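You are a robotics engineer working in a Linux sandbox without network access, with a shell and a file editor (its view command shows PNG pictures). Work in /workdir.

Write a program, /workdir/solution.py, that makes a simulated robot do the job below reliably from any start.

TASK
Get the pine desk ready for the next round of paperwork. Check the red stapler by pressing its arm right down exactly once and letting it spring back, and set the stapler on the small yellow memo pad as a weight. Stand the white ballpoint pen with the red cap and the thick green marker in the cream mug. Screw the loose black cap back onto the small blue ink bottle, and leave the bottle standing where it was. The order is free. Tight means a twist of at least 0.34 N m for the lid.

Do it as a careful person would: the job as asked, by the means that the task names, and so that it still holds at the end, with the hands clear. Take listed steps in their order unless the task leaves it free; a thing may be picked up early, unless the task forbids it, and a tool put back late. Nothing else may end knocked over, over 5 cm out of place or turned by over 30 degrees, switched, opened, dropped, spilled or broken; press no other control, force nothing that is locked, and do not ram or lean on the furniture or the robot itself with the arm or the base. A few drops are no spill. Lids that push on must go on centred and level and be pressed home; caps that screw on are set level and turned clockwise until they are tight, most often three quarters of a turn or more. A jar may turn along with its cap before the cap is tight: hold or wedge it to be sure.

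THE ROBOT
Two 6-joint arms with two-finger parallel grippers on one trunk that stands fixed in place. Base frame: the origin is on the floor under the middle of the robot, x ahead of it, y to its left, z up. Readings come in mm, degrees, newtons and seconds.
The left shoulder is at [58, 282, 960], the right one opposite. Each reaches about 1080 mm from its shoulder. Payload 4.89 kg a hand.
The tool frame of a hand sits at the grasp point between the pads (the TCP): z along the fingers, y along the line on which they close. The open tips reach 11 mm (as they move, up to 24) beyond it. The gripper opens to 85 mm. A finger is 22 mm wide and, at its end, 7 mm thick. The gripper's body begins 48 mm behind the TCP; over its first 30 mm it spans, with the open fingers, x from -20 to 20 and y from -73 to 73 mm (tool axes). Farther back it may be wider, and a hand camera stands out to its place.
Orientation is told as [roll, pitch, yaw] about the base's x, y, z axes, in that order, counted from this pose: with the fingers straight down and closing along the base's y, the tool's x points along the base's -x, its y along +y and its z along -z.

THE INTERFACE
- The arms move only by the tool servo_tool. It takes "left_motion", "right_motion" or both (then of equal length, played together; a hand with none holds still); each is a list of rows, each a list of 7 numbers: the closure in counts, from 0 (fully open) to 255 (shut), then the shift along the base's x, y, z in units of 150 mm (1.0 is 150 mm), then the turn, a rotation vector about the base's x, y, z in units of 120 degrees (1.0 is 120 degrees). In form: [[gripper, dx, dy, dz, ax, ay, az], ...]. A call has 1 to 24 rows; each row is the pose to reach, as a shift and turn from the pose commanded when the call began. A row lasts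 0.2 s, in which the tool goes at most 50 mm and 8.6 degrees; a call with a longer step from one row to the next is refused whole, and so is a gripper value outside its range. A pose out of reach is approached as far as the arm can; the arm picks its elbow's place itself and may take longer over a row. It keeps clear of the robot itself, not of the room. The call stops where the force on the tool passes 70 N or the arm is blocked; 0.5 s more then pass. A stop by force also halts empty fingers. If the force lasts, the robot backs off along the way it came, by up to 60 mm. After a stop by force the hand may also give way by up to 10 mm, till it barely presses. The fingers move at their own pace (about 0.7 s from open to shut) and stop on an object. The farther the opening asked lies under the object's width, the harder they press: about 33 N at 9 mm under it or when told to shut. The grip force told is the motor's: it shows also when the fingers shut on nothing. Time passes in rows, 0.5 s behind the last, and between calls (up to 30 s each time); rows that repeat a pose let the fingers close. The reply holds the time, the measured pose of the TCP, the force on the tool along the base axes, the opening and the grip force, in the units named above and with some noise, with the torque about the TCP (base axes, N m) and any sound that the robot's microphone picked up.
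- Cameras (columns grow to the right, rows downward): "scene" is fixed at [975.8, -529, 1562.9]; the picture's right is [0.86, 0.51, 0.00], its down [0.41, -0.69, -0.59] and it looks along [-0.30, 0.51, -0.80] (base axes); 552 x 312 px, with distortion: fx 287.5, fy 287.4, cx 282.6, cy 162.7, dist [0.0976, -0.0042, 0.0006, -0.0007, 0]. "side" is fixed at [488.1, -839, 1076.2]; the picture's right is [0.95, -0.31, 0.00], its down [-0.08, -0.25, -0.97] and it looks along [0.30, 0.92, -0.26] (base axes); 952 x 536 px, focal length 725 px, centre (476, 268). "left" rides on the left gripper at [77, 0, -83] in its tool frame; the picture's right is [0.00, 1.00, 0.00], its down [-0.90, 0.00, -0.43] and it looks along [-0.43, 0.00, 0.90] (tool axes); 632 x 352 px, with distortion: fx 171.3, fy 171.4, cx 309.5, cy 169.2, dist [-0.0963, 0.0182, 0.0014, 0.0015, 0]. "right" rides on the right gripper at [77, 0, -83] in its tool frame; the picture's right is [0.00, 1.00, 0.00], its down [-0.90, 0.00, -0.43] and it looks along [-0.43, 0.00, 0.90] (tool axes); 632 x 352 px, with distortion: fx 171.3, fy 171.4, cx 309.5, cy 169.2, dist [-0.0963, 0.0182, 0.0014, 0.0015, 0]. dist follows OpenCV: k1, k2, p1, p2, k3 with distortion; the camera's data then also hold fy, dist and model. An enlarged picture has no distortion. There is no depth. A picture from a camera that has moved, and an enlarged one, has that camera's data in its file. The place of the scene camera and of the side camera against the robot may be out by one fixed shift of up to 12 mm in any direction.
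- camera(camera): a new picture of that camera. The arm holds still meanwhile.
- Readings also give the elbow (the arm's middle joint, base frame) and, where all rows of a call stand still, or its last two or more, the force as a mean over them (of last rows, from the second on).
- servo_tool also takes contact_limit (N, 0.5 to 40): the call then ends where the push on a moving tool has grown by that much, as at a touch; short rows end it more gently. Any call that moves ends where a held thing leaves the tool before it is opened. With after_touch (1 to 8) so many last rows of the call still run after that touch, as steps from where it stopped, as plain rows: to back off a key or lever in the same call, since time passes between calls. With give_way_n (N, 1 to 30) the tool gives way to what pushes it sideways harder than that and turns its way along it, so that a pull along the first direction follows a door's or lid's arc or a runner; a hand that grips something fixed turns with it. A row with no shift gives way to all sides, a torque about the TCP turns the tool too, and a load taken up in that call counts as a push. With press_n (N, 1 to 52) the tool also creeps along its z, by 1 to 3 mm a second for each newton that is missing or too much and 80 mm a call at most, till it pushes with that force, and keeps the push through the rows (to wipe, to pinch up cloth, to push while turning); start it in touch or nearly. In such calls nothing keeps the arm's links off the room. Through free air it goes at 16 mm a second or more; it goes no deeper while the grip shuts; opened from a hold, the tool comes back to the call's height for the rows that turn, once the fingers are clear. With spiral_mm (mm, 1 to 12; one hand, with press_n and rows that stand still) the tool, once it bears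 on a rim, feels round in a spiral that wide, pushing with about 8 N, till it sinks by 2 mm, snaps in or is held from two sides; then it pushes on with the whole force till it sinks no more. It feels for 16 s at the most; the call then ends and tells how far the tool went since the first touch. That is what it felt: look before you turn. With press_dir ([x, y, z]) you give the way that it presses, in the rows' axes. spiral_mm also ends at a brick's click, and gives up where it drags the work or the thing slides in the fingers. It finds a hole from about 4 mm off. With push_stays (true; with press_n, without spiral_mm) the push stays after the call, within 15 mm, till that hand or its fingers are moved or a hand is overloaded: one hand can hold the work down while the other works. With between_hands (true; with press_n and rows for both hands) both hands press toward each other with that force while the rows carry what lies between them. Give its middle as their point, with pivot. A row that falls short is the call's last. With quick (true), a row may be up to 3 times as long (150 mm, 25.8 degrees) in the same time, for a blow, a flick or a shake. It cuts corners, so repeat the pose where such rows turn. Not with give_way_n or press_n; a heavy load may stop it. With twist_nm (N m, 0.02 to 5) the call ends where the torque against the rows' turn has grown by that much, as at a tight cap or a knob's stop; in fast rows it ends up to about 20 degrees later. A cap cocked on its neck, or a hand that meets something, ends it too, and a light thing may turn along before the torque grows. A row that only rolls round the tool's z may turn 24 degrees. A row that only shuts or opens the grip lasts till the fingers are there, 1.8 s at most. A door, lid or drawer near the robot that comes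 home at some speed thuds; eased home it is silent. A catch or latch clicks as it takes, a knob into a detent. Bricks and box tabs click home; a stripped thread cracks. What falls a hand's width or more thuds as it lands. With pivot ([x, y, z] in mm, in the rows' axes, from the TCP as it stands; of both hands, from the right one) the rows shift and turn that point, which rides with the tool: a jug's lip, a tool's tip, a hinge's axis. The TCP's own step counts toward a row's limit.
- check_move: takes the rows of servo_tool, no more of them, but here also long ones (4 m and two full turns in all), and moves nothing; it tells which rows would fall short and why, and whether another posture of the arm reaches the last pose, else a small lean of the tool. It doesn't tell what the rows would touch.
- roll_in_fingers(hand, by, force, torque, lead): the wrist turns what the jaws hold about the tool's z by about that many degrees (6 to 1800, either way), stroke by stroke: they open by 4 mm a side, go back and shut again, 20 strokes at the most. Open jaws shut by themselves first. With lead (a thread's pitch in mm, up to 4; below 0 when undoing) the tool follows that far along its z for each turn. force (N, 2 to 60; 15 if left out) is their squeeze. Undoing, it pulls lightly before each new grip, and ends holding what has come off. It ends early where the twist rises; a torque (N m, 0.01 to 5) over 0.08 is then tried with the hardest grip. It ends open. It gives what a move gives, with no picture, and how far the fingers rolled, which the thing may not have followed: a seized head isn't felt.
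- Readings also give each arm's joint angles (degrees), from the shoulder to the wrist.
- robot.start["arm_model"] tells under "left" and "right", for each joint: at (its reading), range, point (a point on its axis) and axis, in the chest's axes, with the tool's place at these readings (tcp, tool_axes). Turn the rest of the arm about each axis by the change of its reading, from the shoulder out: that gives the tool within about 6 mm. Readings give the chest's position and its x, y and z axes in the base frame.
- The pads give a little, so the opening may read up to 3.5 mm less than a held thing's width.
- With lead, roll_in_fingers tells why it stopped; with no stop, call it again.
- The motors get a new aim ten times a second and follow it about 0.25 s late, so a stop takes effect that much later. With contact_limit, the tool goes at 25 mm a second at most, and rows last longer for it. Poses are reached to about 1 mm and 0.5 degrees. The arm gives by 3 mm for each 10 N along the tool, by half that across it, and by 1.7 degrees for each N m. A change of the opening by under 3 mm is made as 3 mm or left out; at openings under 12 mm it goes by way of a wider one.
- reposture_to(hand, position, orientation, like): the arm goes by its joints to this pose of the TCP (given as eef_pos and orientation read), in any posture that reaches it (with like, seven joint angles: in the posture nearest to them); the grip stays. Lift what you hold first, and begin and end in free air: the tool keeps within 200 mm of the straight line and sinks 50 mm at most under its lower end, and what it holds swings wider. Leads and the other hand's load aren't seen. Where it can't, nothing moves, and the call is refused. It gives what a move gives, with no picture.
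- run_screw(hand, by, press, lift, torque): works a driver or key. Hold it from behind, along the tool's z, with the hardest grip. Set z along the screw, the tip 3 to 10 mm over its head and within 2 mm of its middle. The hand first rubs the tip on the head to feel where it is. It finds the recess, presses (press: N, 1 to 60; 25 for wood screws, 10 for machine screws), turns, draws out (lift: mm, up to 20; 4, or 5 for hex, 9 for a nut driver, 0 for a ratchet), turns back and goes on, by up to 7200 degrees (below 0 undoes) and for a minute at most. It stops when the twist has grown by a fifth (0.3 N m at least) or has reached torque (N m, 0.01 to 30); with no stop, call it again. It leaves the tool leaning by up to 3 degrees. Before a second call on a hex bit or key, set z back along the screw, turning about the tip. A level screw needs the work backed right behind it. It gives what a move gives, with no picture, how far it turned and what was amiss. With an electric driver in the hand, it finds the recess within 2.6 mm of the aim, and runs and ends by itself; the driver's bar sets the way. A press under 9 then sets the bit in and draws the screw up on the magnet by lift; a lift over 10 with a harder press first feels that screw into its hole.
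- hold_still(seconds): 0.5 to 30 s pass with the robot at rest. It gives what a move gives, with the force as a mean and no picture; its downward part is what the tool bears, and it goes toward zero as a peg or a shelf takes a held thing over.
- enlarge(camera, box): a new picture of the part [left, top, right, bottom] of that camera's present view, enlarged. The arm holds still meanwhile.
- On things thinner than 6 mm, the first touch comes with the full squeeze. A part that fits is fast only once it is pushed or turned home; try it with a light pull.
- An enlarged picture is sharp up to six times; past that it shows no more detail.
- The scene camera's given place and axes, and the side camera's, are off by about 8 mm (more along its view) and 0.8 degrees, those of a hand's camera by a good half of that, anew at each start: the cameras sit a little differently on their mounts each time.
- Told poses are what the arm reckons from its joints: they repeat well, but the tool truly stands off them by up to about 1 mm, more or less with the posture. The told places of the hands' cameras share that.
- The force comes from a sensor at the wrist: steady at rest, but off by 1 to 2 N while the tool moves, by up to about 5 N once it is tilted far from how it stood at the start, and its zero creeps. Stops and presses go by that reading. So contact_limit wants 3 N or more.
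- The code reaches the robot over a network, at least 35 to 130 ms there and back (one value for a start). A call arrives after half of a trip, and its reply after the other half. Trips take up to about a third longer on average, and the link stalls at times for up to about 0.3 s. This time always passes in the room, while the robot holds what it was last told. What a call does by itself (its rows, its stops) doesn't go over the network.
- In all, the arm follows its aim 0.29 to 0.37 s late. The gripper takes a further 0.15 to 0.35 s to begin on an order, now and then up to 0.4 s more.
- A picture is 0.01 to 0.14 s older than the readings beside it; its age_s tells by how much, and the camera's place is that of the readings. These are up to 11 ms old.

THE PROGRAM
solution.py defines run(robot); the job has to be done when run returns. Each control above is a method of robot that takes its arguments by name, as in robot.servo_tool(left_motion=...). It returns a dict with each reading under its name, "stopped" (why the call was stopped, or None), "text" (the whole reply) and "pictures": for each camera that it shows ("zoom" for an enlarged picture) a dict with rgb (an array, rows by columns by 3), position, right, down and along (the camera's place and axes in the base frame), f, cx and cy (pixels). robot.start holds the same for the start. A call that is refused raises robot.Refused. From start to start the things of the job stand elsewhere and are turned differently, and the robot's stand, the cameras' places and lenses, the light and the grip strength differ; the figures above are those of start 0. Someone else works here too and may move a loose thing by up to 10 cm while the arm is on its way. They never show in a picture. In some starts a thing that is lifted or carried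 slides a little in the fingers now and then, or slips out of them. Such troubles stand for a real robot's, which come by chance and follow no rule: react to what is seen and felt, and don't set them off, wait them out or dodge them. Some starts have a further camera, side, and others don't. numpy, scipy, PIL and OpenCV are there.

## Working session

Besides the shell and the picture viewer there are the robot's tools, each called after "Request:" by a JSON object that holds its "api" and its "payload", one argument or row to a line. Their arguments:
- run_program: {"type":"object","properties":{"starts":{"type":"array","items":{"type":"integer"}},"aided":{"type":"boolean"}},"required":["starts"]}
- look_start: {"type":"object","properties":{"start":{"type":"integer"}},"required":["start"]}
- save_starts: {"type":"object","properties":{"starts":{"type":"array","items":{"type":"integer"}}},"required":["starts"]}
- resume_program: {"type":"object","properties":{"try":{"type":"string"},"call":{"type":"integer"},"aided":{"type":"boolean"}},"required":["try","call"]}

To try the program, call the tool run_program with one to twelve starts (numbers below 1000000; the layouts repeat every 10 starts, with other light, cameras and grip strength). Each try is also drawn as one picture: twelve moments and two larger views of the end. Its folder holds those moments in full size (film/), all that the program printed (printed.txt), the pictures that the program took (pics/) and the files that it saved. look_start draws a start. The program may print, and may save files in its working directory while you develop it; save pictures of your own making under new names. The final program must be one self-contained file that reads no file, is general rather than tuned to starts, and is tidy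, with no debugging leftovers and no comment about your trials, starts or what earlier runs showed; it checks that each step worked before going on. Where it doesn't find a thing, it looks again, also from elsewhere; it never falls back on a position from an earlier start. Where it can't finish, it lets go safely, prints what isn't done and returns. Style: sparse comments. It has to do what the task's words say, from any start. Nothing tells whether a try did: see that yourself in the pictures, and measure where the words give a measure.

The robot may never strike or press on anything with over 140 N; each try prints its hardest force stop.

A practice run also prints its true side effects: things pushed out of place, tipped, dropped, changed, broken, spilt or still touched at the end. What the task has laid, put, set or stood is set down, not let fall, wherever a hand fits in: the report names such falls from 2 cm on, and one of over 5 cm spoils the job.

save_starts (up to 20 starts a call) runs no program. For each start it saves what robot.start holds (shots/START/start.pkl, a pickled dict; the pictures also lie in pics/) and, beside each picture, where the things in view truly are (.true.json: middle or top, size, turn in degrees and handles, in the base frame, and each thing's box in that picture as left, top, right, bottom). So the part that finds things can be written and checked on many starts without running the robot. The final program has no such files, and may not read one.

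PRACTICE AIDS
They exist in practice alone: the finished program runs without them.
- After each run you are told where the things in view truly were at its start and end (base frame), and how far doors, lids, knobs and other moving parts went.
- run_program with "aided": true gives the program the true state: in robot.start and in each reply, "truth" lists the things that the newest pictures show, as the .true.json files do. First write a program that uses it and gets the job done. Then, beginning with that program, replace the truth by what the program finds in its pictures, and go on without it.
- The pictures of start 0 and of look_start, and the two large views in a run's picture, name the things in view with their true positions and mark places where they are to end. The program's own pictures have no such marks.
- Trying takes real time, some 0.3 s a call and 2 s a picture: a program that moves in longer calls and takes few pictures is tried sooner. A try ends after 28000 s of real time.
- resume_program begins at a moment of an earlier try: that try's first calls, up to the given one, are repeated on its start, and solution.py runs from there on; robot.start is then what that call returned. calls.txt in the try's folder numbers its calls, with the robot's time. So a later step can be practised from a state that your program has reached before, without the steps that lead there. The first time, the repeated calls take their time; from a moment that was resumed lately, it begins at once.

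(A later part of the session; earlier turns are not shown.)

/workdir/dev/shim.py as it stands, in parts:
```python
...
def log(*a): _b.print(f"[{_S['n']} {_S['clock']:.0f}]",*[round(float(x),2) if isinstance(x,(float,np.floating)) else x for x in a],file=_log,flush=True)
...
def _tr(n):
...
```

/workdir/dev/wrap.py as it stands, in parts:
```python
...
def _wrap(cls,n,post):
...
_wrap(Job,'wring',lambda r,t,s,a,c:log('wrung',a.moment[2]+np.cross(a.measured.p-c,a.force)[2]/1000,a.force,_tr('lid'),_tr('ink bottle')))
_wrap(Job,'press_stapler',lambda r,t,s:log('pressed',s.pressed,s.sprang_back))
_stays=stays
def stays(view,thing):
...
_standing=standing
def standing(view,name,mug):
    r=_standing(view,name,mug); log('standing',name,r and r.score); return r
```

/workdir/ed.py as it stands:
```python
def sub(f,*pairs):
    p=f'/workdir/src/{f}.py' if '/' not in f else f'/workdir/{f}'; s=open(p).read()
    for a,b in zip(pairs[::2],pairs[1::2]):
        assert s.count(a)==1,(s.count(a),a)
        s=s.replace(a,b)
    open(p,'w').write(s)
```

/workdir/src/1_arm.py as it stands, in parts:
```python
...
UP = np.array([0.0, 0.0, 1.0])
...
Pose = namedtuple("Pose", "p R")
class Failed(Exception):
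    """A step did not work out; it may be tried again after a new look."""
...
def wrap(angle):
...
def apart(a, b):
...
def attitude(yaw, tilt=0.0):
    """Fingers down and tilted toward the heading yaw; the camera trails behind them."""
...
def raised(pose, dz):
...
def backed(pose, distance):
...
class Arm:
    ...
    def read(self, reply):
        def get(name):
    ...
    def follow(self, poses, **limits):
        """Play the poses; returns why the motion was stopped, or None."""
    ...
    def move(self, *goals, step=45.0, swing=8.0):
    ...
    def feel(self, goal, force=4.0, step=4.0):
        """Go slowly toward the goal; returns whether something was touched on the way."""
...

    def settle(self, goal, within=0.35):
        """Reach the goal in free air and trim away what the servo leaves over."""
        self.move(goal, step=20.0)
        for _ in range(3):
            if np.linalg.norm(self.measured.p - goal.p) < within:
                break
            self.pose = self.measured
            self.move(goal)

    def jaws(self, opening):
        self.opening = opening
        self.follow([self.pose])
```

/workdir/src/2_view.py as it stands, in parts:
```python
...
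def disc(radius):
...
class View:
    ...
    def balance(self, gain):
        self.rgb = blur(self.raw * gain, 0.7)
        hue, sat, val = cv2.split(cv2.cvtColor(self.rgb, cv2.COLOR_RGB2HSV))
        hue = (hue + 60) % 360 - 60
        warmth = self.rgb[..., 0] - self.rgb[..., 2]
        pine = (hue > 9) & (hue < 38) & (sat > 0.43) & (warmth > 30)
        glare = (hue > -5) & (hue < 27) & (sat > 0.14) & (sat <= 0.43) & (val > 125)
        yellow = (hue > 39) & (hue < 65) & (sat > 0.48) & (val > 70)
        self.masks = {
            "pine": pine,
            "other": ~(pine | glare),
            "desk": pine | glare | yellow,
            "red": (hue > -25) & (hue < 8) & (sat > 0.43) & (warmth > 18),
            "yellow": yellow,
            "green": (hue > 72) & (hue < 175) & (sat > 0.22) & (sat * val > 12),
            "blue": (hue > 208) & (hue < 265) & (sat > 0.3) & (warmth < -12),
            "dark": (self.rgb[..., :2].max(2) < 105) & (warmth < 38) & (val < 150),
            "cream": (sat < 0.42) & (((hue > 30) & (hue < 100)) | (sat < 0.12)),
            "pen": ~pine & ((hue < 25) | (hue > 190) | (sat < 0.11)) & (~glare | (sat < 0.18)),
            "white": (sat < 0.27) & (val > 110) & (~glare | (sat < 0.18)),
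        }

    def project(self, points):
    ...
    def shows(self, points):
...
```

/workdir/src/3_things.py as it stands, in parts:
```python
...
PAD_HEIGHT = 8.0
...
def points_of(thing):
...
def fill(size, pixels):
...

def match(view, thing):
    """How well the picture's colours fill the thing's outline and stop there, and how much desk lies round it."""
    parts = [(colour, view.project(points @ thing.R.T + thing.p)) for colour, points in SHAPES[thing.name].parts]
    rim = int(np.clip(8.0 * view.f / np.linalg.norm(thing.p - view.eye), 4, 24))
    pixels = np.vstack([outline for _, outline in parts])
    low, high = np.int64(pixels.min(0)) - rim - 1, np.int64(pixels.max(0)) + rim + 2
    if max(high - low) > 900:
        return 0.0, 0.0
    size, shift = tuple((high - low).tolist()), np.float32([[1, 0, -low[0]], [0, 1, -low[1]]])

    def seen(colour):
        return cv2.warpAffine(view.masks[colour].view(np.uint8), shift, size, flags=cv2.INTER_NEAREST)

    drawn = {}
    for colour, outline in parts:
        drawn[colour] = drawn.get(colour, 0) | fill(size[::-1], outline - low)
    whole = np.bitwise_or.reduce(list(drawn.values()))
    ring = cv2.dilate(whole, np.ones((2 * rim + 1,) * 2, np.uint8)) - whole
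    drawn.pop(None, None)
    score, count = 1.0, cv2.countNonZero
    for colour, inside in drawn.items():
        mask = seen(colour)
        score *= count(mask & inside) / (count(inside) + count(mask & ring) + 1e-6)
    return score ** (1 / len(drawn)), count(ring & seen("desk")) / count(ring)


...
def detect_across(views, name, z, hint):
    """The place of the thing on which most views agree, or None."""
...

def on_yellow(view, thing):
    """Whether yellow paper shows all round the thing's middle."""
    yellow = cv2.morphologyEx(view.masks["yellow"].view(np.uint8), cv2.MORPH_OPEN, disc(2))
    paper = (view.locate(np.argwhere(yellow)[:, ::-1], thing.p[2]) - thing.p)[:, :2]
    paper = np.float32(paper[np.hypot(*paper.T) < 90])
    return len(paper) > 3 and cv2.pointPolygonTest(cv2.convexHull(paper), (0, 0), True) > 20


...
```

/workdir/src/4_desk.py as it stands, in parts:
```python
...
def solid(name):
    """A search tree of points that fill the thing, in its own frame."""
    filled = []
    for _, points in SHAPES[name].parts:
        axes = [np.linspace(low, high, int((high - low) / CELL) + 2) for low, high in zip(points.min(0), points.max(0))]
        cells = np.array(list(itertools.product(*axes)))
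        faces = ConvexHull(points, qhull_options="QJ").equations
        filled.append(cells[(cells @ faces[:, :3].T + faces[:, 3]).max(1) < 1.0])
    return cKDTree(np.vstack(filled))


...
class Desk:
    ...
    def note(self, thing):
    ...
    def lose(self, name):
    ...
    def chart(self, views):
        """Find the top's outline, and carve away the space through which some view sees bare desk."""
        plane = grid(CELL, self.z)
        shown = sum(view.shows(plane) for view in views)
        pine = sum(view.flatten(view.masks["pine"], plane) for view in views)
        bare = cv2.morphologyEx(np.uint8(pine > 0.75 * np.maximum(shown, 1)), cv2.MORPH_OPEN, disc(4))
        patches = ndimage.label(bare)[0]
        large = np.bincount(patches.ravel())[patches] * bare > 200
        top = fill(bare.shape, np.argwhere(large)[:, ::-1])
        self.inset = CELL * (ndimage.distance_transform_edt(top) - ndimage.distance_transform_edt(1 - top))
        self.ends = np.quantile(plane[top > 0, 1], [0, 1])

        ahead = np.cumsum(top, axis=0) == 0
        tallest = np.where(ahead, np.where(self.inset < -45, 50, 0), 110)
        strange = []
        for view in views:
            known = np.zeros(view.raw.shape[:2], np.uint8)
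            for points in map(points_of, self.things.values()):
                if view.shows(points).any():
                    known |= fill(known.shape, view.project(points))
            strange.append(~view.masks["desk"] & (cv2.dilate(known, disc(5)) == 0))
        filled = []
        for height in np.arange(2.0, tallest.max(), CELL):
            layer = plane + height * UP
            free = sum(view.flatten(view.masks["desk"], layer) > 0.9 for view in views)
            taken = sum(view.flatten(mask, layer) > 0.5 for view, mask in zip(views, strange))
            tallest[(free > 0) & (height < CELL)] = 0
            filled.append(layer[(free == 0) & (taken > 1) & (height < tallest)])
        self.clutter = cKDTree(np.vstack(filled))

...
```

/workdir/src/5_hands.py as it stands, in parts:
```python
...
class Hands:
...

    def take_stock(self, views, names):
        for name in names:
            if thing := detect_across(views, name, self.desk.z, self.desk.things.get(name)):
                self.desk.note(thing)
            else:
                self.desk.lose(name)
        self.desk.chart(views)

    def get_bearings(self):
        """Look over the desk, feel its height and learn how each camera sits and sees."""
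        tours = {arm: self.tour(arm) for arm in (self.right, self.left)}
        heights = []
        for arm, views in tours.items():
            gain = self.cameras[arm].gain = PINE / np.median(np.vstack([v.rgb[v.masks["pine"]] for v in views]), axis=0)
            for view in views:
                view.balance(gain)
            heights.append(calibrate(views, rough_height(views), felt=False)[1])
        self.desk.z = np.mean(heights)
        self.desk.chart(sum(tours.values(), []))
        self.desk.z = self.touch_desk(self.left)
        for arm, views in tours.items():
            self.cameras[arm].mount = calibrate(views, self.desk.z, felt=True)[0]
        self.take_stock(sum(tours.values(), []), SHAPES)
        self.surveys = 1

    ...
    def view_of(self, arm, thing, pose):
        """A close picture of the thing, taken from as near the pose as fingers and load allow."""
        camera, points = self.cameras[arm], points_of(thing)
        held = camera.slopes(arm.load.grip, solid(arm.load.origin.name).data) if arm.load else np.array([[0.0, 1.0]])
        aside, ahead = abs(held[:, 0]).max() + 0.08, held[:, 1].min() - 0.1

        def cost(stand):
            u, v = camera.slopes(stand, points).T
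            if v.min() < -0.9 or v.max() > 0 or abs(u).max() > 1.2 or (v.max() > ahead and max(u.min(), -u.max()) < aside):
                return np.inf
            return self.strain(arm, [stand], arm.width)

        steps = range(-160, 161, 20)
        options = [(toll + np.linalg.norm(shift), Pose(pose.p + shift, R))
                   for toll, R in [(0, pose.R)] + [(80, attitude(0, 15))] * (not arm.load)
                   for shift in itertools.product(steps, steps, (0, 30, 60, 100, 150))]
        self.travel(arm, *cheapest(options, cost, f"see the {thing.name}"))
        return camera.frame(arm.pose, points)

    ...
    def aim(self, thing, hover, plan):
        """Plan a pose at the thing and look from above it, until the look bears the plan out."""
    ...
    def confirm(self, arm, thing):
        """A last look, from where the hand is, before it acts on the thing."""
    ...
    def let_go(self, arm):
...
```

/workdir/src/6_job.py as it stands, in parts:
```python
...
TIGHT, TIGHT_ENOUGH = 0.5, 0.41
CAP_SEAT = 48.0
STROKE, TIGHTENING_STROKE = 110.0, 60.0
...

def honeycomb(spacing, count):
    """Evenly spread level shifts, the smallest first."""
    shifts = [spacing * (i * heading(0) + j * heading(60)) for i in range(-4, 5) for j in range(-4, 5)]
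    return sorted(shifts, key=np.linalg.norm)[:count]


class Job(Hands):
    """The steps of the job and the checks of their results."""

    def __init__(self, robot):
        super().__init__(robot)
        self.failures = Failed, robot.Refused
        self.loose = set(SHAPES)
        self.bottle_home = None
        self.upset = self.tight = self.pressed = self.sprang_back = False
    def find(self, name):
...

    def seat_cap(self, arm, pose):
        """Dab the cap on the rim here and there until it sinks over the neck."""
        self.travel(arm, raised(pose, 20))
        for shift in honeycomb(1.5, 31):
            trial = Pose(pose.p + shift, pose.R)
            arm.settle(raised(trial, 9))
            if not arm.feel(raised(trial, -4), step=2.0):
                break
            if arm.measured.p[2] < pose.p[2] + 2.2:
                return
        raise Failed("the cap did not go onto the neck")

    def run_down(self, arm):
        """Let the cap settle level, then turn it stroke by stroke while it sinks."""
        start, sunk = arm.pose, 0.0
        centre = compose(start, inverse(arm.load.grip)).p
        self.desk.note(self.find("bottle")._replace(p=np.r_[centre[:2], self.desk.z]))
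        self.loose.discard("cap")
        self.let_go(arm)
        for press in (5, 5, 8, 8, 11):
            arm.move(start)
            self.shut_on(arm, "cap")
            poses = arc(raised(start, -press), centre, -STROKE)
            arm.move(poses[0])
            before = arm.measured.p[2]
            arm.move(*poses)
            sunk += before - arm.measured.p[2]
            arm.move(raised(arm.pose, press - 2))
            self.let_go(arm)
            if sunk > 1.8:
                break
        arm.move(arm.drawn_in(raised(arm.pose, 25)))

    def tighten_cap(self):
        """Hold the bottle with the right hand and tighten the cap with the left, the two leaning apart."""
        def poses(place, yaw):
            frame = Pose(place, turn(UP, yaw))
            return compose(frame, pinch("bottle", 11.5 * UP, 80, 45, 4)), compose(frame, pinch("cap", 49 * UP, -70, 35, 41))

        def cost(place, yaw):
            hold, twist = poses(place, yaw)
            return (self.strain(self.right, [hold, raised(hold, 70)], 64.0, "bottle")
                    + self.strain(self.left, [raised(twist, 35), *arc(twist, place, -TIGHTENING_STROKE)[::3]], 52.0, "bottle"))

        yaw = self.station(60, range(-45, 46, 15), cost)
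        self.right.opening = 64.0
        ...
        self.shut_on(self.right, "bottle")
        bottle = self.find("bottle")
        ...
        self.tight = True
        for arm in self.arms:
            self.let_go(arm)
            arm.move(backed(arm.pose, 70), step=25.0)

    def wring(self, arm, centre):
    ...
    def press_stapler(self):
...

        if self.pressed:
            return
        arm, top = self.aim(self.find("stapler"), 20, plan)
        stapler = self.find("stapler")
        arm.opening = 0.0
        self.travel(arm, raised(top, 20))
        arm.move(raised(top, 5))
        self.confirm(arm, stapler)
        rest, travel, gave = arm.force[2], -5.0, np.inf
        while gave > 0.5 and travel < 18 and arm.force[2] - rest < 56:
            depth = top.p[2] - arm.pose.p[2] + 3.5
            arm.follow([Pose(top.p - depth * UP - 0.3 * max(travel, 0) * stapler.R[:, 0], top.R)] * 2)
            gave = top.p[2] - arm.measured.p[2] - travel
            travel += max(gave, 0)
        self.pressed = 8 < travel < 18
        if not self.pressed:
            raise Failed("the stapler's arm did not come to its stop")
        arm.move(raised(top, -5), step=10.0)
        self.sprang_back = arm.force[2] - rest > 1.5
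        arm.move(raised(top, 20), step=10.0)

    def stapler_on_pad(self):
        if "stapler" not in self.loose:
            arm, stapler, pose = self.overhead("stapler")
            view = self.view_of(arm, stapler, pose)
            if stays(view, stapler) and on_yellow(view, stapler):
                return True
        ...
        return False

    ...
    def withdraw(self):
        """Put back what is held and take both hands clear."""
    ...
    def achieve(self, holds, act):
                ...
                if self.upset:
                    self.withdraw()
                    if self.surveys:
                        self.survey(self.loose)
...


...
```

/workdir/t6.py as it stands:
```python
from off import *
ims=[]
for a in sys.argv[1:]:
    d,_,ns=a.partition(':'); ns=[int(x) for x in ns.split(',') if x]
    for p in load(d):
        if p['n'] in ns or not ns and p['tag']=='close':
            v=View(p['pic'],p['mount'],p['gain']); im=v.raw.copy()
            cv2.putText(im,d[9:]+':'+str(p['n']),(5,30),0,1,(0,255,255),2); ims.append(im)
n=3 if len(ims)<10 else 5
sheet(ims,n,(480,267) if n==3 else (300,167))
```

```bash
cd /workdir && ./ev 014_start9 "stays stapler" 60 | head -4; ./ev 014_start2 "stays stapler|FAILED|EVENT|!" 200 | head -16; ./ev 014_start1 "feel cap|shut cap|inspect.*(cap|bottle)|EVENT" 150 | head -12;  ./ev 014_start1 "stays stapler|FAILED|pressed" 80 | sed -n '2,6p;15,18p'; ./ev 014_start0 "marker|mug" 200 | grep -v stock | head -14
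```

```text
== 014_start9
[114 208] stays stapler 0.4 0
[144 257] stays stapler 0.4 0
[174 304] stays stapler 0.39 0
== 014_start2
[87 172] ! servo_tool [left hand out of reach, approached as far as the arm can: row 3 (row 3: joint 3 at its end (1 is at the shoulder); short by 23 mm and 0 degrees)]
[87 172] FAILED Setback: the left arm was stopped: out of reach
[137 258] stays stapler 0.49 2.83
[137 258] FAILED Setback: the stapler is no longer under the hand
[168 312] stays stapler 0.49 2
[168 312] FAILED Setback: the stapler is no longer under the hand
[199 366] stays stapler 0.5 2
[199 366] FAILED Setback: the stapler is no longer under the hand
[230 420] stays stapler 0.48 2
[230 420] FAILED Setback: the stapler is no longer under the hand
[261 476] stays stapler 0.49 2
[261 476] FAILED Setback: the stapler is no longer under the hand
[292 531] stays stapler 0.48 2
[292 531] FAILED Setback: the stapler is no longer under the hand
[322 584] stays stapler 0.79 0
== 014_start1
[27 60] inspect l [808 30 808] y-30 t-0 cap [-0. 0. 0.7] 0 s0.90 cpu0.1
[31 64] shut cap l [768 29 781] y-30 t-0 29.6 [-0.1 -0.2 0.6] (30.7, 0)
[34 71] inspect l [936 322 850] y50 t-0 bottle [-0.1 -0.9 0.7] 0 s0.97 cpu0.4
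[40 80] feel cap True [0.7 0.3 8.9] [-0.3 -0.1 0.7] {c: [936, 261, 815], yaw: -17, tilt: 0, z: [809, 820]}
[45 86] feel cap True [-0.5 0.3 9.1] [-0.3 0.2 0.7] {c: [934, 263, 815], yaw: -17, tilt: 0, z: [809, 820]}
[50 92] feel cap True [-0.5 0.1 9.2] [ 0. -0.1 0.5] {c: [935, 260, 815], yaw: -17, tilt: 0, z: [809, 821]}
[52 95] feel cap True [0.3 0.1 8.6] [-0.1 -0.3 0.4] {c: [934, 262, 814], yaw: -17, tilt: 0, z: [809, 820]}
[57 101] feel cap True [-0.5 -0.2 9. ] [-0.3 0.1 1.1] {c: [936, 261, 815], yaw: -17, tilt: 0, z: [809, 821]}
[60 105] feel cap True [ 0.2 -0.4 9.1] [-0.5 -0.2 0.6] {c: [934, 260, 815], yaw: -17, tilt: 0, z: [809, 820]}
[62 107] feel cap True [-0.2 -0.3 9.2] [-0.8 -0.1 1.4] {c: [936, 263, 815], yaw: -17, tilt: 0, z: [809, 820]}
[67 113] feel cap True [-0.2 -0.3 8.7] [-0.3 -0.3 1.5] {c: [933, 262, 815], yaw: -17, tilt: 0, z: [809, 820]}
[159 225] FAILED Setback: the cap did not go onto the neck
[268 416] stays stapler 0.4 2
[268 416] FAILED Setback: the stapler is no longer under the hand
[299 468] stays stapler 0.39 0
[299 468] FAILED Setback: the stapler is no longer under the hand
[454 717] stays stapler 0.75 0
[465 738] stays stapler 0.93 0
[487 771] FAILED Setback: the pad is not in sight
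[512 810] FAILED Setback: the pad is not in sight
== 014_start0
[281 503] inspect r [ 871 -386 835] y6 t-15 marker [-0.1 1.2 -0.2] -0 s0.95 cpu0.2
[282 505] EVENT moved marker [777, -373, 755] [53. 23. 0.] yaw 0 tilt 0 last seen 281
[311 554] inspect r [ 899 -402 862] y6 t-0 marker [ 0.3 1.1 -0.2] -0 s0.96 cpu0.2
[314 558] stays marker 0.93 2
[315 560] shut marker r [ 879 -343 772] y6 t-0 16.4 [-0.7 0.9 1. ] (0, 33.2)
[316 561] FAILED Setback: found no way to see the mug
[319 566] feel marker True [-0.3 0. 5.7] [-0.2 1.1 1.7] {c: [830, -349, 755], yaw: 96, tilt: 0, z: [748, 762]}
[348 615] inspect r [ 899 -402 862] y6 t-0 marker [ 0.2 1.7 -0.2] -0 s0.95 cpu0.2
[351 619] stays marker 0.93 0
[352 620] shut marker r [ 878 -343 772] y6 t-0 16.4 [-1.6 1.2 3.7] (0, 32.4)
[353 622] FAILED Setback: found no way to see the mug
[356 627] feel marker True [0. 0. 5.9] [-0.6 1.5 1.5] {c: [830, -348, 755], yaw: 96, tilt: 0, z: [748, 762]}
[385 675] inspect r [ 898 -403 862] y6 t-0 marker [ 0. 0.8 -0.2] -0 s0.95 cpu0.2
```

```bash
cd /workdir && ./ev 014_start2 "." 170 | awk -F'[][ ]' '$2>=62 && $2<=88' | head; ./ev 014_start1 "stapler|pressed|stock" 200 | awk -F'[][ ]' '$2>=440 && $2<=700' | cut -c1-200 | head -12; python3 t6.py 014_start9:114 014_start2:137 014_start1:268,465,34,27
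```

```text
[63 126] feel bottle True [ 0. -0.1 5.7] [ 0.3 -0.1 1.3] {c: [815, 316, 771], yaw: -143, tilt: 0, z: [744, 798]}
[65 129] set down [816 316 772] y0 t-0
[68 137] inspect r [809 303 872] y65 t45 bottle [1.2 2. 1. ] 0 s0.95 cpu0.1
[71 144] shut bottle r [810 304 772] y65 t45 43.5 [ 0.7 0.7 -1.4] (0, 24.7)
[75 154] shut cap l [815 330 811] y-85 t35 29.6 [-0.3 -0.3 1.3] (24.6, 25.3)
[85 169] wrung 0.33 [ 1. -1.7 -0.6] {c: [815, 316, 796], yaw: 67, tilt: 0, z: [790, 801]} {c: [815, 316, 771], yaw: -151, tilt: 0, z: [744, 798]}
[87 172] ! servo_tool [left hand out of reach, approached as far as the arm can: row 3 (row 3: joint 3 at its end (1 is at the shoulder); short by 23 mm and 0 degrees)]
[87 172] FAILED Setback: the left arm was stopped: out of reach
[448 702] stock [stapler [-0.3 0. 0.7] -0 s0.95, pad [-0.4 -1.3 0.7] -0 s0.88, pen [-0.3 2.3 0.7] 0 s0.89, marker [0.9 0.5 0.7] 0 s0.86, mug [-1.1 -2.3 0.7] 0 s0.98, bottle [1. 0.5 0.7] 0 s0.94] cpu4.
[451 712] inspect r [ 858 -113 872] y-7 t32 stapler [ 0. -0.2 0.7] 0 s0.89 cpu0.2
[454 717] stays stapler 0.75 0
[455 719] shut stapler r [ 859 -113 800] y-7 t32 27.9 [-2.4 -0.7 -1.6] (0.1, 31)
[460 729] feel stapler True [0. 0.3 6.1] [ 1.3 -3.1 -2.1] {c: [901, 53, 781], yaw: -7, tilt: 0, z: [764, 798]}
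[465 738] stays stapler 0.93 0
[487 771] stock [pen [-0.3 1.8 0.7] 0 s0.88, marker [-0.7 0.3 0.7] 0 s0.90, mug [-0.4 -0.4 0.7] 0 s0.98, bottle [ 0.8 -0. 0.7] 0 s0.96, stapler [4. 5.7 0.7] -0 s0.93] cpu4.1
[512 810] stock [pen [-0.1 3. 0.7] 0 s0.89, marker [-1.1 0.6 0.7] 0 s0.96, mug [0.2 0.5 0.7] -0 s0.98, bottle [1.3 0.7 0.7] 0 s0.94, stapler [ 5.2 -2.8 0.7] -0 s0.95] cpu4
[537 849] stock [pen [-0.1 2.5 0.7] 0 s0.89, marker [-1.2 0.6 0.7] 0 s0.95, mug [-1.3 0.6 0.7] 0 s0.98, bottle [0.8 0. 0.7] 0 s0.95, stapler [ 4.3 -1.7 0.7] -0 s0.93] cpu3.7
[562 888] stock [pen [-0.4 2.2 0.7] -0 s0.87, marker [0.7 1.3 0.7] 0 s0.89, mug [-0.4 -0.5 0.7] 0 s0.98, bottle [ 0.6 -0.2 0.7] 0 s0.96, stapler [5.1 6.3 0.7] 0 s0.92] cpu3.9
[587 927] stock [pen [-0.3 1.2 0.7] 0 s0.88, marker [-0.5 0.8 0.7] 0 s0.96, mug [ 0.5 -0.1 0.7] 0 s0.97, bottle [0.7 1.4 0.7] 0 s0.94, stapler [ 4.9 -3.1 0.7] -1 s0.95] cpu3.9
[612 966] stock [pen [-0.4 2.7 0.7] 0 s0.87, marker [-0.4 0.6 0.7] 0 s0.95, mug [-1.8 -2.2 0.7] 2 s0.98, bottle [1. 0.6 0.7] 0 s0.95, stapler [ 4.6 -1.7 0.7] -0 s0.93] cpu3.9
```

View /workdir/v/b.png

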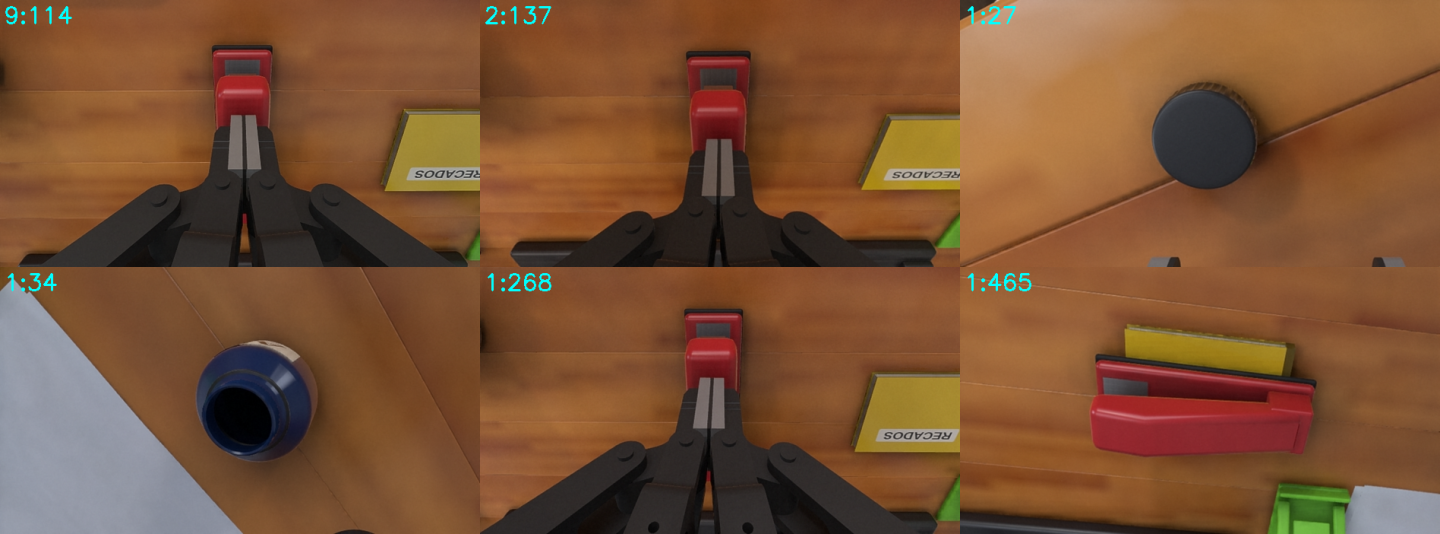

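```bash
cd /workdir && python3 - <<'E'
from ed import sub
import re
def cut(f,a,b,new=''):
    p=f'/workdir/src/{f}.py'; s=open(p).read(); i=s.index(a); j=s.index(b,i); open(p,'w').write(s[:i]+new+s[j:])
open('ed.py','a').write('''def cut(f,a,b,new=''):
    p=f'/workdir/src/{f}.py'; s=open(p).read(); i=s.index(a); j=s.index(b,i+1); open(p,'w').write(s[:i]+new+s[j:])
''')
cut('1_arm','    def settle(','    def jaws(')
cut('3_things','def on_yellow(','def standing(')
sub('2_view','''            "white":''','''            "hidden": np.zeros_like(pine),
            "white":''') if 0 else None
sub('2_view','''(~glare | (sat < 0.18)),
        }''','''(~glare | (sat < 0.18)),
            "hidden": np.zeros_like(pine),
        }''')
sub('3_things','''def match(view, thing):''','''def outline(view, thing):
    return fill(view.raw.shape[:2], view.project(points_of(thing)))


def hide(view, thing):
    """Leave what the thing covers out of further matches."""
    if view.shows(points_of(thing)).any():
        view.masks["hidden"] |= cv2.dilate(outline(view, thing), disc(2)) > 0


def match(view, thing):''',
'''    drawn.pop(None, None)
    score, count = 1.0, cv2.countNonZero
    for colour, inside in drawn.items():
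        mask = seen(colour)
        score *= count(mask & inside) / (count(inside) + count(mask & ring) + 1e-6)
    return score ** (1 / len(drawn)), count(ring & seen("desk")) / count(ring)
''','''    drawn.pop(None, None)
    score, count, free = 1.0, cv2.countNonZero, 1 - seen("hidden")
    for colour, inside in drawn.items():
        mask = seen(colour) & free
        score *= count(mask & inside) / (max(count(inside & free), count(inside) / 8) + count(mask & ring) + 1e-6)
    return score ** (1 / len(drawn)), count(ring & seen("desk")) / count(ring)
''',
'''    pixels = np.vstack([outline for _, outline in parts])''','''    pixels = np.vstack([corners for _, corners in parts])''',
'''    for colour, outline in parts:
        drawn[colour] = drawn.get(colour, 0) | fill(size[::-1], outline - low)''','''    for colour, corners in parts:
        drawn[colour] = drawn.get(colour, 0) | fill(size[::-1], corners - low)''')
cut('3_things','def outline(','def match(','''def covered(view, things, margin):
    """The pixels that the things cover, and so many more all round."""
    mask = np.zeros(view.raw.shape[:2], np.uint8)
    for points in map(points_of, things):
        if view.shows(points).any():
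            mask |= fill(mask.shape, view.project(points))
    return cv2.dilate(mask, disc(margin)) > 0


def behind(view, *things):
    """The view with what the things cover left out of all matches."""
    view = copy.copy(view)
    view.masks = {**view.masks, "hidden": covered(view, things, 1)}
    return view


''')
cut('4_desk','        strange = []','        filled = []','''        strange = [~view.masks["desk"] & ~covered(view, self.things.values(), 5) for view in views]
''')
cut('5_hands','    def take_stock(','    def get_bearings(','''    def take_stock(self, views, names):
        def seek(name, views, z):
            if thing := detect_across(views, name, z, things.get(name)):
                self.desk.note(thing)
            else:
                self.desk.lose(name)
            return thing

        things = self.desk.things
        for name in sorted(set(names) - {"pad"}):
            seek(name, views, self.desk.z)
        if "pad" in names:
            stapler = things.get("stapler")
            pad = seek("pad", [behind(view, stapler) for view in views] if stapler else views, self.desk.z)
            if pad and stapler and apart(pad.p, stapler.p) < 45:
                seek("stapler", views, self.desk.z + PAD_HEIGHT)
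        self.desk.chart(views)

''')
sub('5_hands','''[(0, pose.R)] + [(80, attitude(0, 15))] * (not arm.load)''','''((0, pose.R), (200 if arm.load else 80, attitude(0, 15)))''')
cut('6_job','def honeycomb(','class Job(')
cut('6_job','    def seat_cap(','    def run_down(','''    def seat_cap(self, arm, pose):
        """Dab the cap on the rim, each time where the neck most likely is, until it sinks over it."""
        shifts = np.mgrid[-5:5.1:0.25, -5:5.1:0.25, :1].reshape(3, -1).T
        belief = (1 + (shifts ** 2).sum(1) / 5) ** -3
        near = cdist(shifts, shifts) < CAP_PLAY
        self.travel(arm, raised(pose, 20))
        for _ in range(36):
            best = np.argmax(near @ belief)
            trial = Pose(pose.p + shifts[best], pose.R)
            arm.move(raised(trial, 9))
            if not arm.feel(raised(trial, -4), step=2.0):
                break
            reached = arm.measured.p - pose.p
            if reached[2] < 2.5:
                return
            belief[np.hypot(*(shifts - reached)[:, :2].T) < CAP_PLAY] *= 0.1
            belief[near[best]] *= 0.7
        raise Failed("the cap did not go onto the neck")

''')
sub('6_job','CAP_SEAT = 48.0','CAP_SEAT, CAP_PLAY = 48.0, 0.8',
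'''        for arm in self.arms:
            self.let_go(arm)
            arm.move(backed(arm.pose, 70), step=25.0)
''','''        self.withdraw()
''',
'stays(view, stapler) and on_yellow(view, stapler)','stays(view, stapler) and stays(behind(view, stapler), self.find("pad"))')
cut('6_job','        if self.pressed:\n','    def stapler_on_pad','''        if self.pressed:
            return
        arm, top = self.aim(self.find("stapler"), 20, plan)
        stapler = self.find("stapler")
        arm.opening = 60.0
        self.travel(arm, raised(top, 20))
        arm.move(raised(top, 5))
        self.confirm(arm, stapler)
        arm.jaws(0.0)
        rest, heights, travel = arm.force[2], [], 0.0
        for depth in np.arange(-1.5, 45, 3.5):
            arm.follow([Pose(top.p - depth * UP - 0.3 * travel * stapler.R[:, 0], top.R)] * 2)
            push = arm.force[2] - rest
            if push > 3:
                heights.append(arm.measured.p[2])
                travel = heights[0] - heights[-1]
                self.pressed = travel > 7 and (heights[-2] - heights[-1] < 0.5 or push > 55)
            if self.pressed or push > 55 or arm.measured.p[2] < top.p[2] - 18:
                break
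        if not self.pressed:
            raise Failed("the stapler's arm did not come to its stop")
        arm.move(raised(top, heights[0] - top.p[2] - 4), step=10.0)
        self.sprang_back = arm.force[2] - rest > 1.5
        arm.move(raised(top, 20), step=10.0)

''')
sub('dev/wrap.py',"_wrap(Job,'press_stapler',lambda r,t,s:log('pressed',s.pressed,s.sprang_back))","""_wrap(Job,'press_stapler',lambda r,t,s:log('pressed',s.pressed,s.sprang_back))
_wrap(Arm,'follow',lambda r,t,s,*a:np.linalg.norm(s.force)>18 and log('force',s.side[0],s.measured.p,s.force,_tr('stapler arm').get('now')))""")
E
./mk
```

```text
(no output)
```

Request:
{"api": "run_program", "payload": {
  "starts": [1,0],
  "aided": true
}}

```text
start 1: the program ran to its end; ended at 345 s after 197 calls; force stops 0; side effects: none; picture: runs/015_start1/film.png
truly, at the start (base frame, mm): stapler arm middle [856.0, -113.0, 793.0], turned to -0.0 degrees (shut 0.0, open 7.0); stapler middle [862.0, -113.0, 773.0], turned -97.0 degrees; memo pad middle [902.0, 53.0, 760.0], turned -97.0 degrees; ballpoint pen middle [740.0, -209.0, 761.0], turned 83.0 degrees; mug top [779.0, -305.0, 763.0], turned -97.0 degrees; marker middle [841.0, -496.0, 763.0], turned 117.0 degrees; ink bottle middle [935.0, 262.0, 783.0], turned -4.0 degrees; mug middle [777.0, -323.0, 804.0], turned -97.0 degrees; lid middle [768.0, 29.0, 762.0], turned -97.0 degrees; blue phone stand back rest middle [962.0, -412.0, 806.0], turned to 27.0 degrees (shut 10.0, open 84.0); blue phone stand middle [962.0, -412.0, 763.0], turned -112.0 degrees; green phone stand back rest middle [1016.0, 127.0, 806.0], turned to 27.0 degrees (shut 10.0, open 84.0); keyboard number pad zero key middle [1011.0, -280.0,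 776.0], slid to -0.0 (shut 0.0, open 3.0); keyboard number pad three key middle [1026.0, -320.0, 776.0], slid to -0.0 (shut 0.0, open 3.0); keyboard number pad two key middle [1028.0, -301.0, 776.0], slid to -0.0 (shut 0.0, open 3.0); keyboard right key middle [1015.0, -245.0, 776.0], slid to -0.0 (shut 0.0, open 3.0)
truly, at the end (base frame, mm): stapler arm middle [900.0, 47.0, 801.0], turned to -0.0 degrees (shut 0.0, open 7.0); stapler middle [901.0, 53.0, 781.0], turned -6.0 degrees; memo pad middle [902.0, 53.0, 760.0], turned -97.0 degrees; ballpoint pen middle [790.0, -323.0, 828.0], turned -13.0 degrees; mug top [779.0, -305.0, 763.0], turned -97.0 degrees; marker middle [788.0, -308.0, 825.0], turned -100.0 degrees; ink bottle middle [936.0, 263.0, 783.0], turned 37.0 degrees; mug middle [777.0, -323.0, 804.0], turned -97.0 degrees
truly, parts that move: stapler arm turns from 0 (shut) to 7 (open) degrees: -0 at the start, -0 to 7.3 on the way, -0 at the end; blue phone stand back rest turns from 10 (shut) to 84 (open) degrees: 27 at the start, 27 to 27 on the way, 27 at the end; green phone stand back rest turns from 10 (shut) to 84 (open) degrees: 27 at the start, 27 to 27 on the way, 27 at the end; keyboard number pad zero key slides from 0 (shut) to 3 (open) mm: -0 at the start, -0 to -0 on the way, -0 at the end; keyboard number pad three key slides from 0 (shut) to 3 (open) mm: -0 at the start, -0 to -0 on the way, -0 at the end; keyboard number pad two key slides from 0 (shut) to 3 (open) mm: -0 at the start, -0 to -0 on the way, -0 at the end; keyboard right key slides from 0 (shut) to 3 (open) mm: -0 at the start, -0 to -0 on the way, -0 at the end; keyboard number pad one key slides from 0 (shut) to 3 (open) mm: -0 at the start, -0 to -0 on the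 way, -0 at the end
The desk is ready.

start 0: the program ran to its end; ended at 299 s after 168 calls; force stops 0; side effects: none; picture: runs/015_start0/film.png
truly, at the start (base frame, mm): stapler arm middle [843.0, -35.0, 784.0], turned to -0.0 degrees (shut 0.0, open 7.0); stapler middle [849.0, -35.0, 765.0], turned -92.0 degrees; memo pad middle [874.0, 134.0, 752.0], turned -92.0 degrees; ballpoint pen middle [736.0, -140.0, 752.0], turned 88.0 degrees; mug top [783.0, -233.0, 755.0], turned -92.0 degrees; marker middle [777.0, -373.0, 755.0], turned 96.0 degrees; ink bottle middle [748.0, 312.0, 774.0], turned -30.0 degrees; mug middle [782.0, -251.0, 795.0], turned -92.0 degrees; lid middle [743.0, 98.0, 753.0], turned -92.0 degrees; green phone stand back rest middle [981.0, 218.0, 798.0], turned to 27.0 degrees (shut 10.0, open 84.0); green phone stand middle [982.0, 218.0, 755.0], turned -92.0 degrees; tape dispenser middle [790.0, 601.0, 779.0], turned 178.0 degrees; blue phone stand back rest middle [975.0, -324.0, 798.0], turned to 27.0 degrees (shut 10.0, open 84.0); tape roll middle [791.0, 638.0, 787.0], turned -92.0 degrees
truly, at the end (base frame, mm): stapler arm middle [874.0, 136.0, 792.0], turned to -0.0 degrees (shut 0.0, open 7.0); stapler middle [874.0, 130.0, 773.0], turned 179.0 degrees; memo pad middle [874.0, 134.0, 752.0], turned -92.0 degrees; ballpoint pen middle [797.0, -250.0, 820.0], turned -16.0 degrees; mug top [783.0, -233.0, 755.0], turned -92.0 degrees; marker middle [797.0, -230.0, 819.0], turned 84.0 degrees; ink bottle middle [748.0, 312.0, 774.0], turned -40.0 degrees; lid middle [748.0, 312.0, 799.0], turned 59.0 degrees; mug middle [782.0, -251.0, 795.0], turned -92.0 degrees; tape dispenser middle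 [790.0, 601.0, 779.0], turned 178.0 degrees
truly, parts that move: stapler arm turns from 0 (shut) to 7 (open) degrees: -0 at the start, -0 to 7.3 on the way, -0 at the end; green phone stand back rest turns from 10 (shut) to 84 (open) degrees: 27 at the start, 27 to 27 on the way, 27 at the end; blue phone stand back rest turns from 10 (shut) to 84 (open) degrees: 27 at the start, 27 to 27 on the way, 27 at the end; memo holder jaw turns from 0 (shut) to 25 (open) degrees: -0 at the start, -0 to -0 on the way, -0 at the end; answering machine page key slides from 0 (shut) to 2 (open) mm: -0 at the start, -0 to -0 on the way, -0 at the end; mouse left button slides from 0 (shut) to 2 (open) mm: -0 at the start, -0 to -0 on the way, -0 at the end; mouse right button slides from 0 (shut) to 2 (open) mm: -0 at the start, -0 to -0 on the way, -0 at the end; keyboard number pad zero key slides from 0 (shut) to 3 (open) mm: -0 at the start, -0 to -0 on the way, -0 at the end
The desk is ready.
```

```bash
cd /workdir && ./ev 015_start1 "feel|stays|wrung|ran down|force|standing|EVENT|route" 165; ./ev 015_start0 "feel cap|stays|EVENT" 100
```

```text
== 015_start1
[24 45] feel None True [ 0. 0.4 22.4] [-0.2 -0.5 1.1] 
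[30 61] stays cap 0.87 0
[32 64] route l [768 28 801] y-30 t-0 [[768 228 860] y14 t-0, [936 282 909] y50 t-0] cpu0.1
[34 69] route l [936 282 909] y50 t-0 [[825 276 879] y50 t-0, [935 261 849] y50 t-0] cpu0.2
[37 75] feel cap True [-0.3 0.1 4.7] [-0.8 0. 2.1] {c: [935, 262, 810], yaw: -17, tilt: 0, z: [805, 816]}
[51 101] ran down {c: [934, 261, 808], yaw: 123, tilt: 0, z: [802, 813]} {c: [934, 261, 783], yaw: -15, tilt: 0, z: [756, 809]}
[56 110] stays bottle 0.67 2
[60 118] feel bottle True [ 0.5 -0.1 6.1] [ 0.7 -1. 0.3] {c: [796, 127, 783], yaw: -75, tilt: 0, z: [756, 809]}
[82 157] wrung 0.47 [3.2 1.8 0. ] {c: [795, 128, 808], yaw: 4, tilt: 0, z: [802, 813]} {c: [795, 128, 783], yaw: -84, tilt: 1, z: [756, 810]}
[97 182] stays bottle 0.88 2
[99 185] route l [795 128 803] y0 t-0 [[795 128 818] y0 t-0, [905 164 818] y64 t0, [936 262 818] y-240 t-0, [936 262 803] y-240 t-0] cpu0.3
[101 192] feel bottle True [-0.2 0.2 5.8] [0.4 0. 0.5] {c: [936, 263, 783], yaw: 37, tilt: 0, z: [756, 809]}
[111 209] stays stapler 0.92 0
[118 217] force r [ 819.3 -106.8 830.5] [-5.7 -3. 19.1] 2.9
[119 218] force r [ 818.7 -106.6 828.8] [-8.3 -3.3 23.5] 3.9
[120 219] force r [ 818.4 -106.6 827.4] [-9.9 -3.9 27. ] 4.8
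[121 220] force r [ 817.9 -106.9 826.2] [-11.7 -4.2 31.1] 5.7
[122 222] force r [ 817.4 -106.6 824.5] [-12.3 -3.6 34.6] 6.7
[123 223] force r [ 817.3 -106.9 823.6] [-13.2 -4.5 39.2] 7.3
[124 224] force r [ 817.3 -106.9 823.5] [-15.2 -5. 45.9] 7.3
[131 234] stays stapler 0.75 0
[137 245] feel stapler True [0.1 0.7 6.1] [ 1.7 -2.7 -2.5] {c: [901, 53, 782], yaw: -7, tilt: 0, z: [764, 799]}
[142 254] stays stapler 0.92 2
[142 254] stays pad 0.98 0
[148 266] stays marker 0.91 0
[150 269] route r [ 792 -520 803] y-153 t-15 [[ 858 -320 904] y-77 t9, [ 713 -188 994] y-15 t53] cpu0.1
[151 274] EVENT slide marker [-1. -2. 0.8] tilt 68 z [870, 1003] w 16.4 down [0.8 0. 0.6]
[154 281] feel marker True [-0.1 0.1 3.5] [-2.3 0.9 -1.5] {c: [790, -308, 830], yaw: -105, tilt: 68, z: [763, 897]}
[155 281] stays mug 0.72 4
[161 288] standing marker 1
[166 295] stays pen 0.75 0
[168 297] route r [ 746 -153 803] y83 t-15 [[ 746 -153 838] y83 t-15, [ 762 -212 922] y27 t14, [ 705 -203 995] y-15 t53] cpu0.1
[171 304] EVENT slide ballpoint pen [-1.9 -0.2 0. ] tilt 158 z [871, 1002] w 10.5 down [ 0.8 -0. 0.6]
[172 310] feel pen True [ 0.1 -0.6 2.5] [-1.3 0.2 -2. ] {c: [785, -324, 829], yaw: -15, tilt: 157, z: [763, 894]}
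[173 310] stays mug 0.72 4
[179 317] standing pen 0.9
[184 326] stays stapler 0.92 0
[184 326] stays pad 0.99 0
[189 336] standing marker 1
[193 338] standing pen 0.94
== 015_start0
[30 63] stays cap 0.93 0
[37 75] feel cap True [-0.3 0.2 4.5] [0.4 0.2 0.9] {c: [748, 313, 802], yaw: -32, tilt: 0, z: [796, 
[84 165] stays stapler 0.93 2
[103 194] stays stapler 0.88 2
[113 211] stays stapler 0.9 2
[113 211] stays pad 0.94 4.47
[119 222] stays marker 0.95 0
[126 237] stays mug 0.72 4
[137 251] stays pen 0.69 2
[144 266] stays mug 0.72 2
[155 282] stays stapler 0.9 2
[155 282] stays pad 0.95 4.47
```

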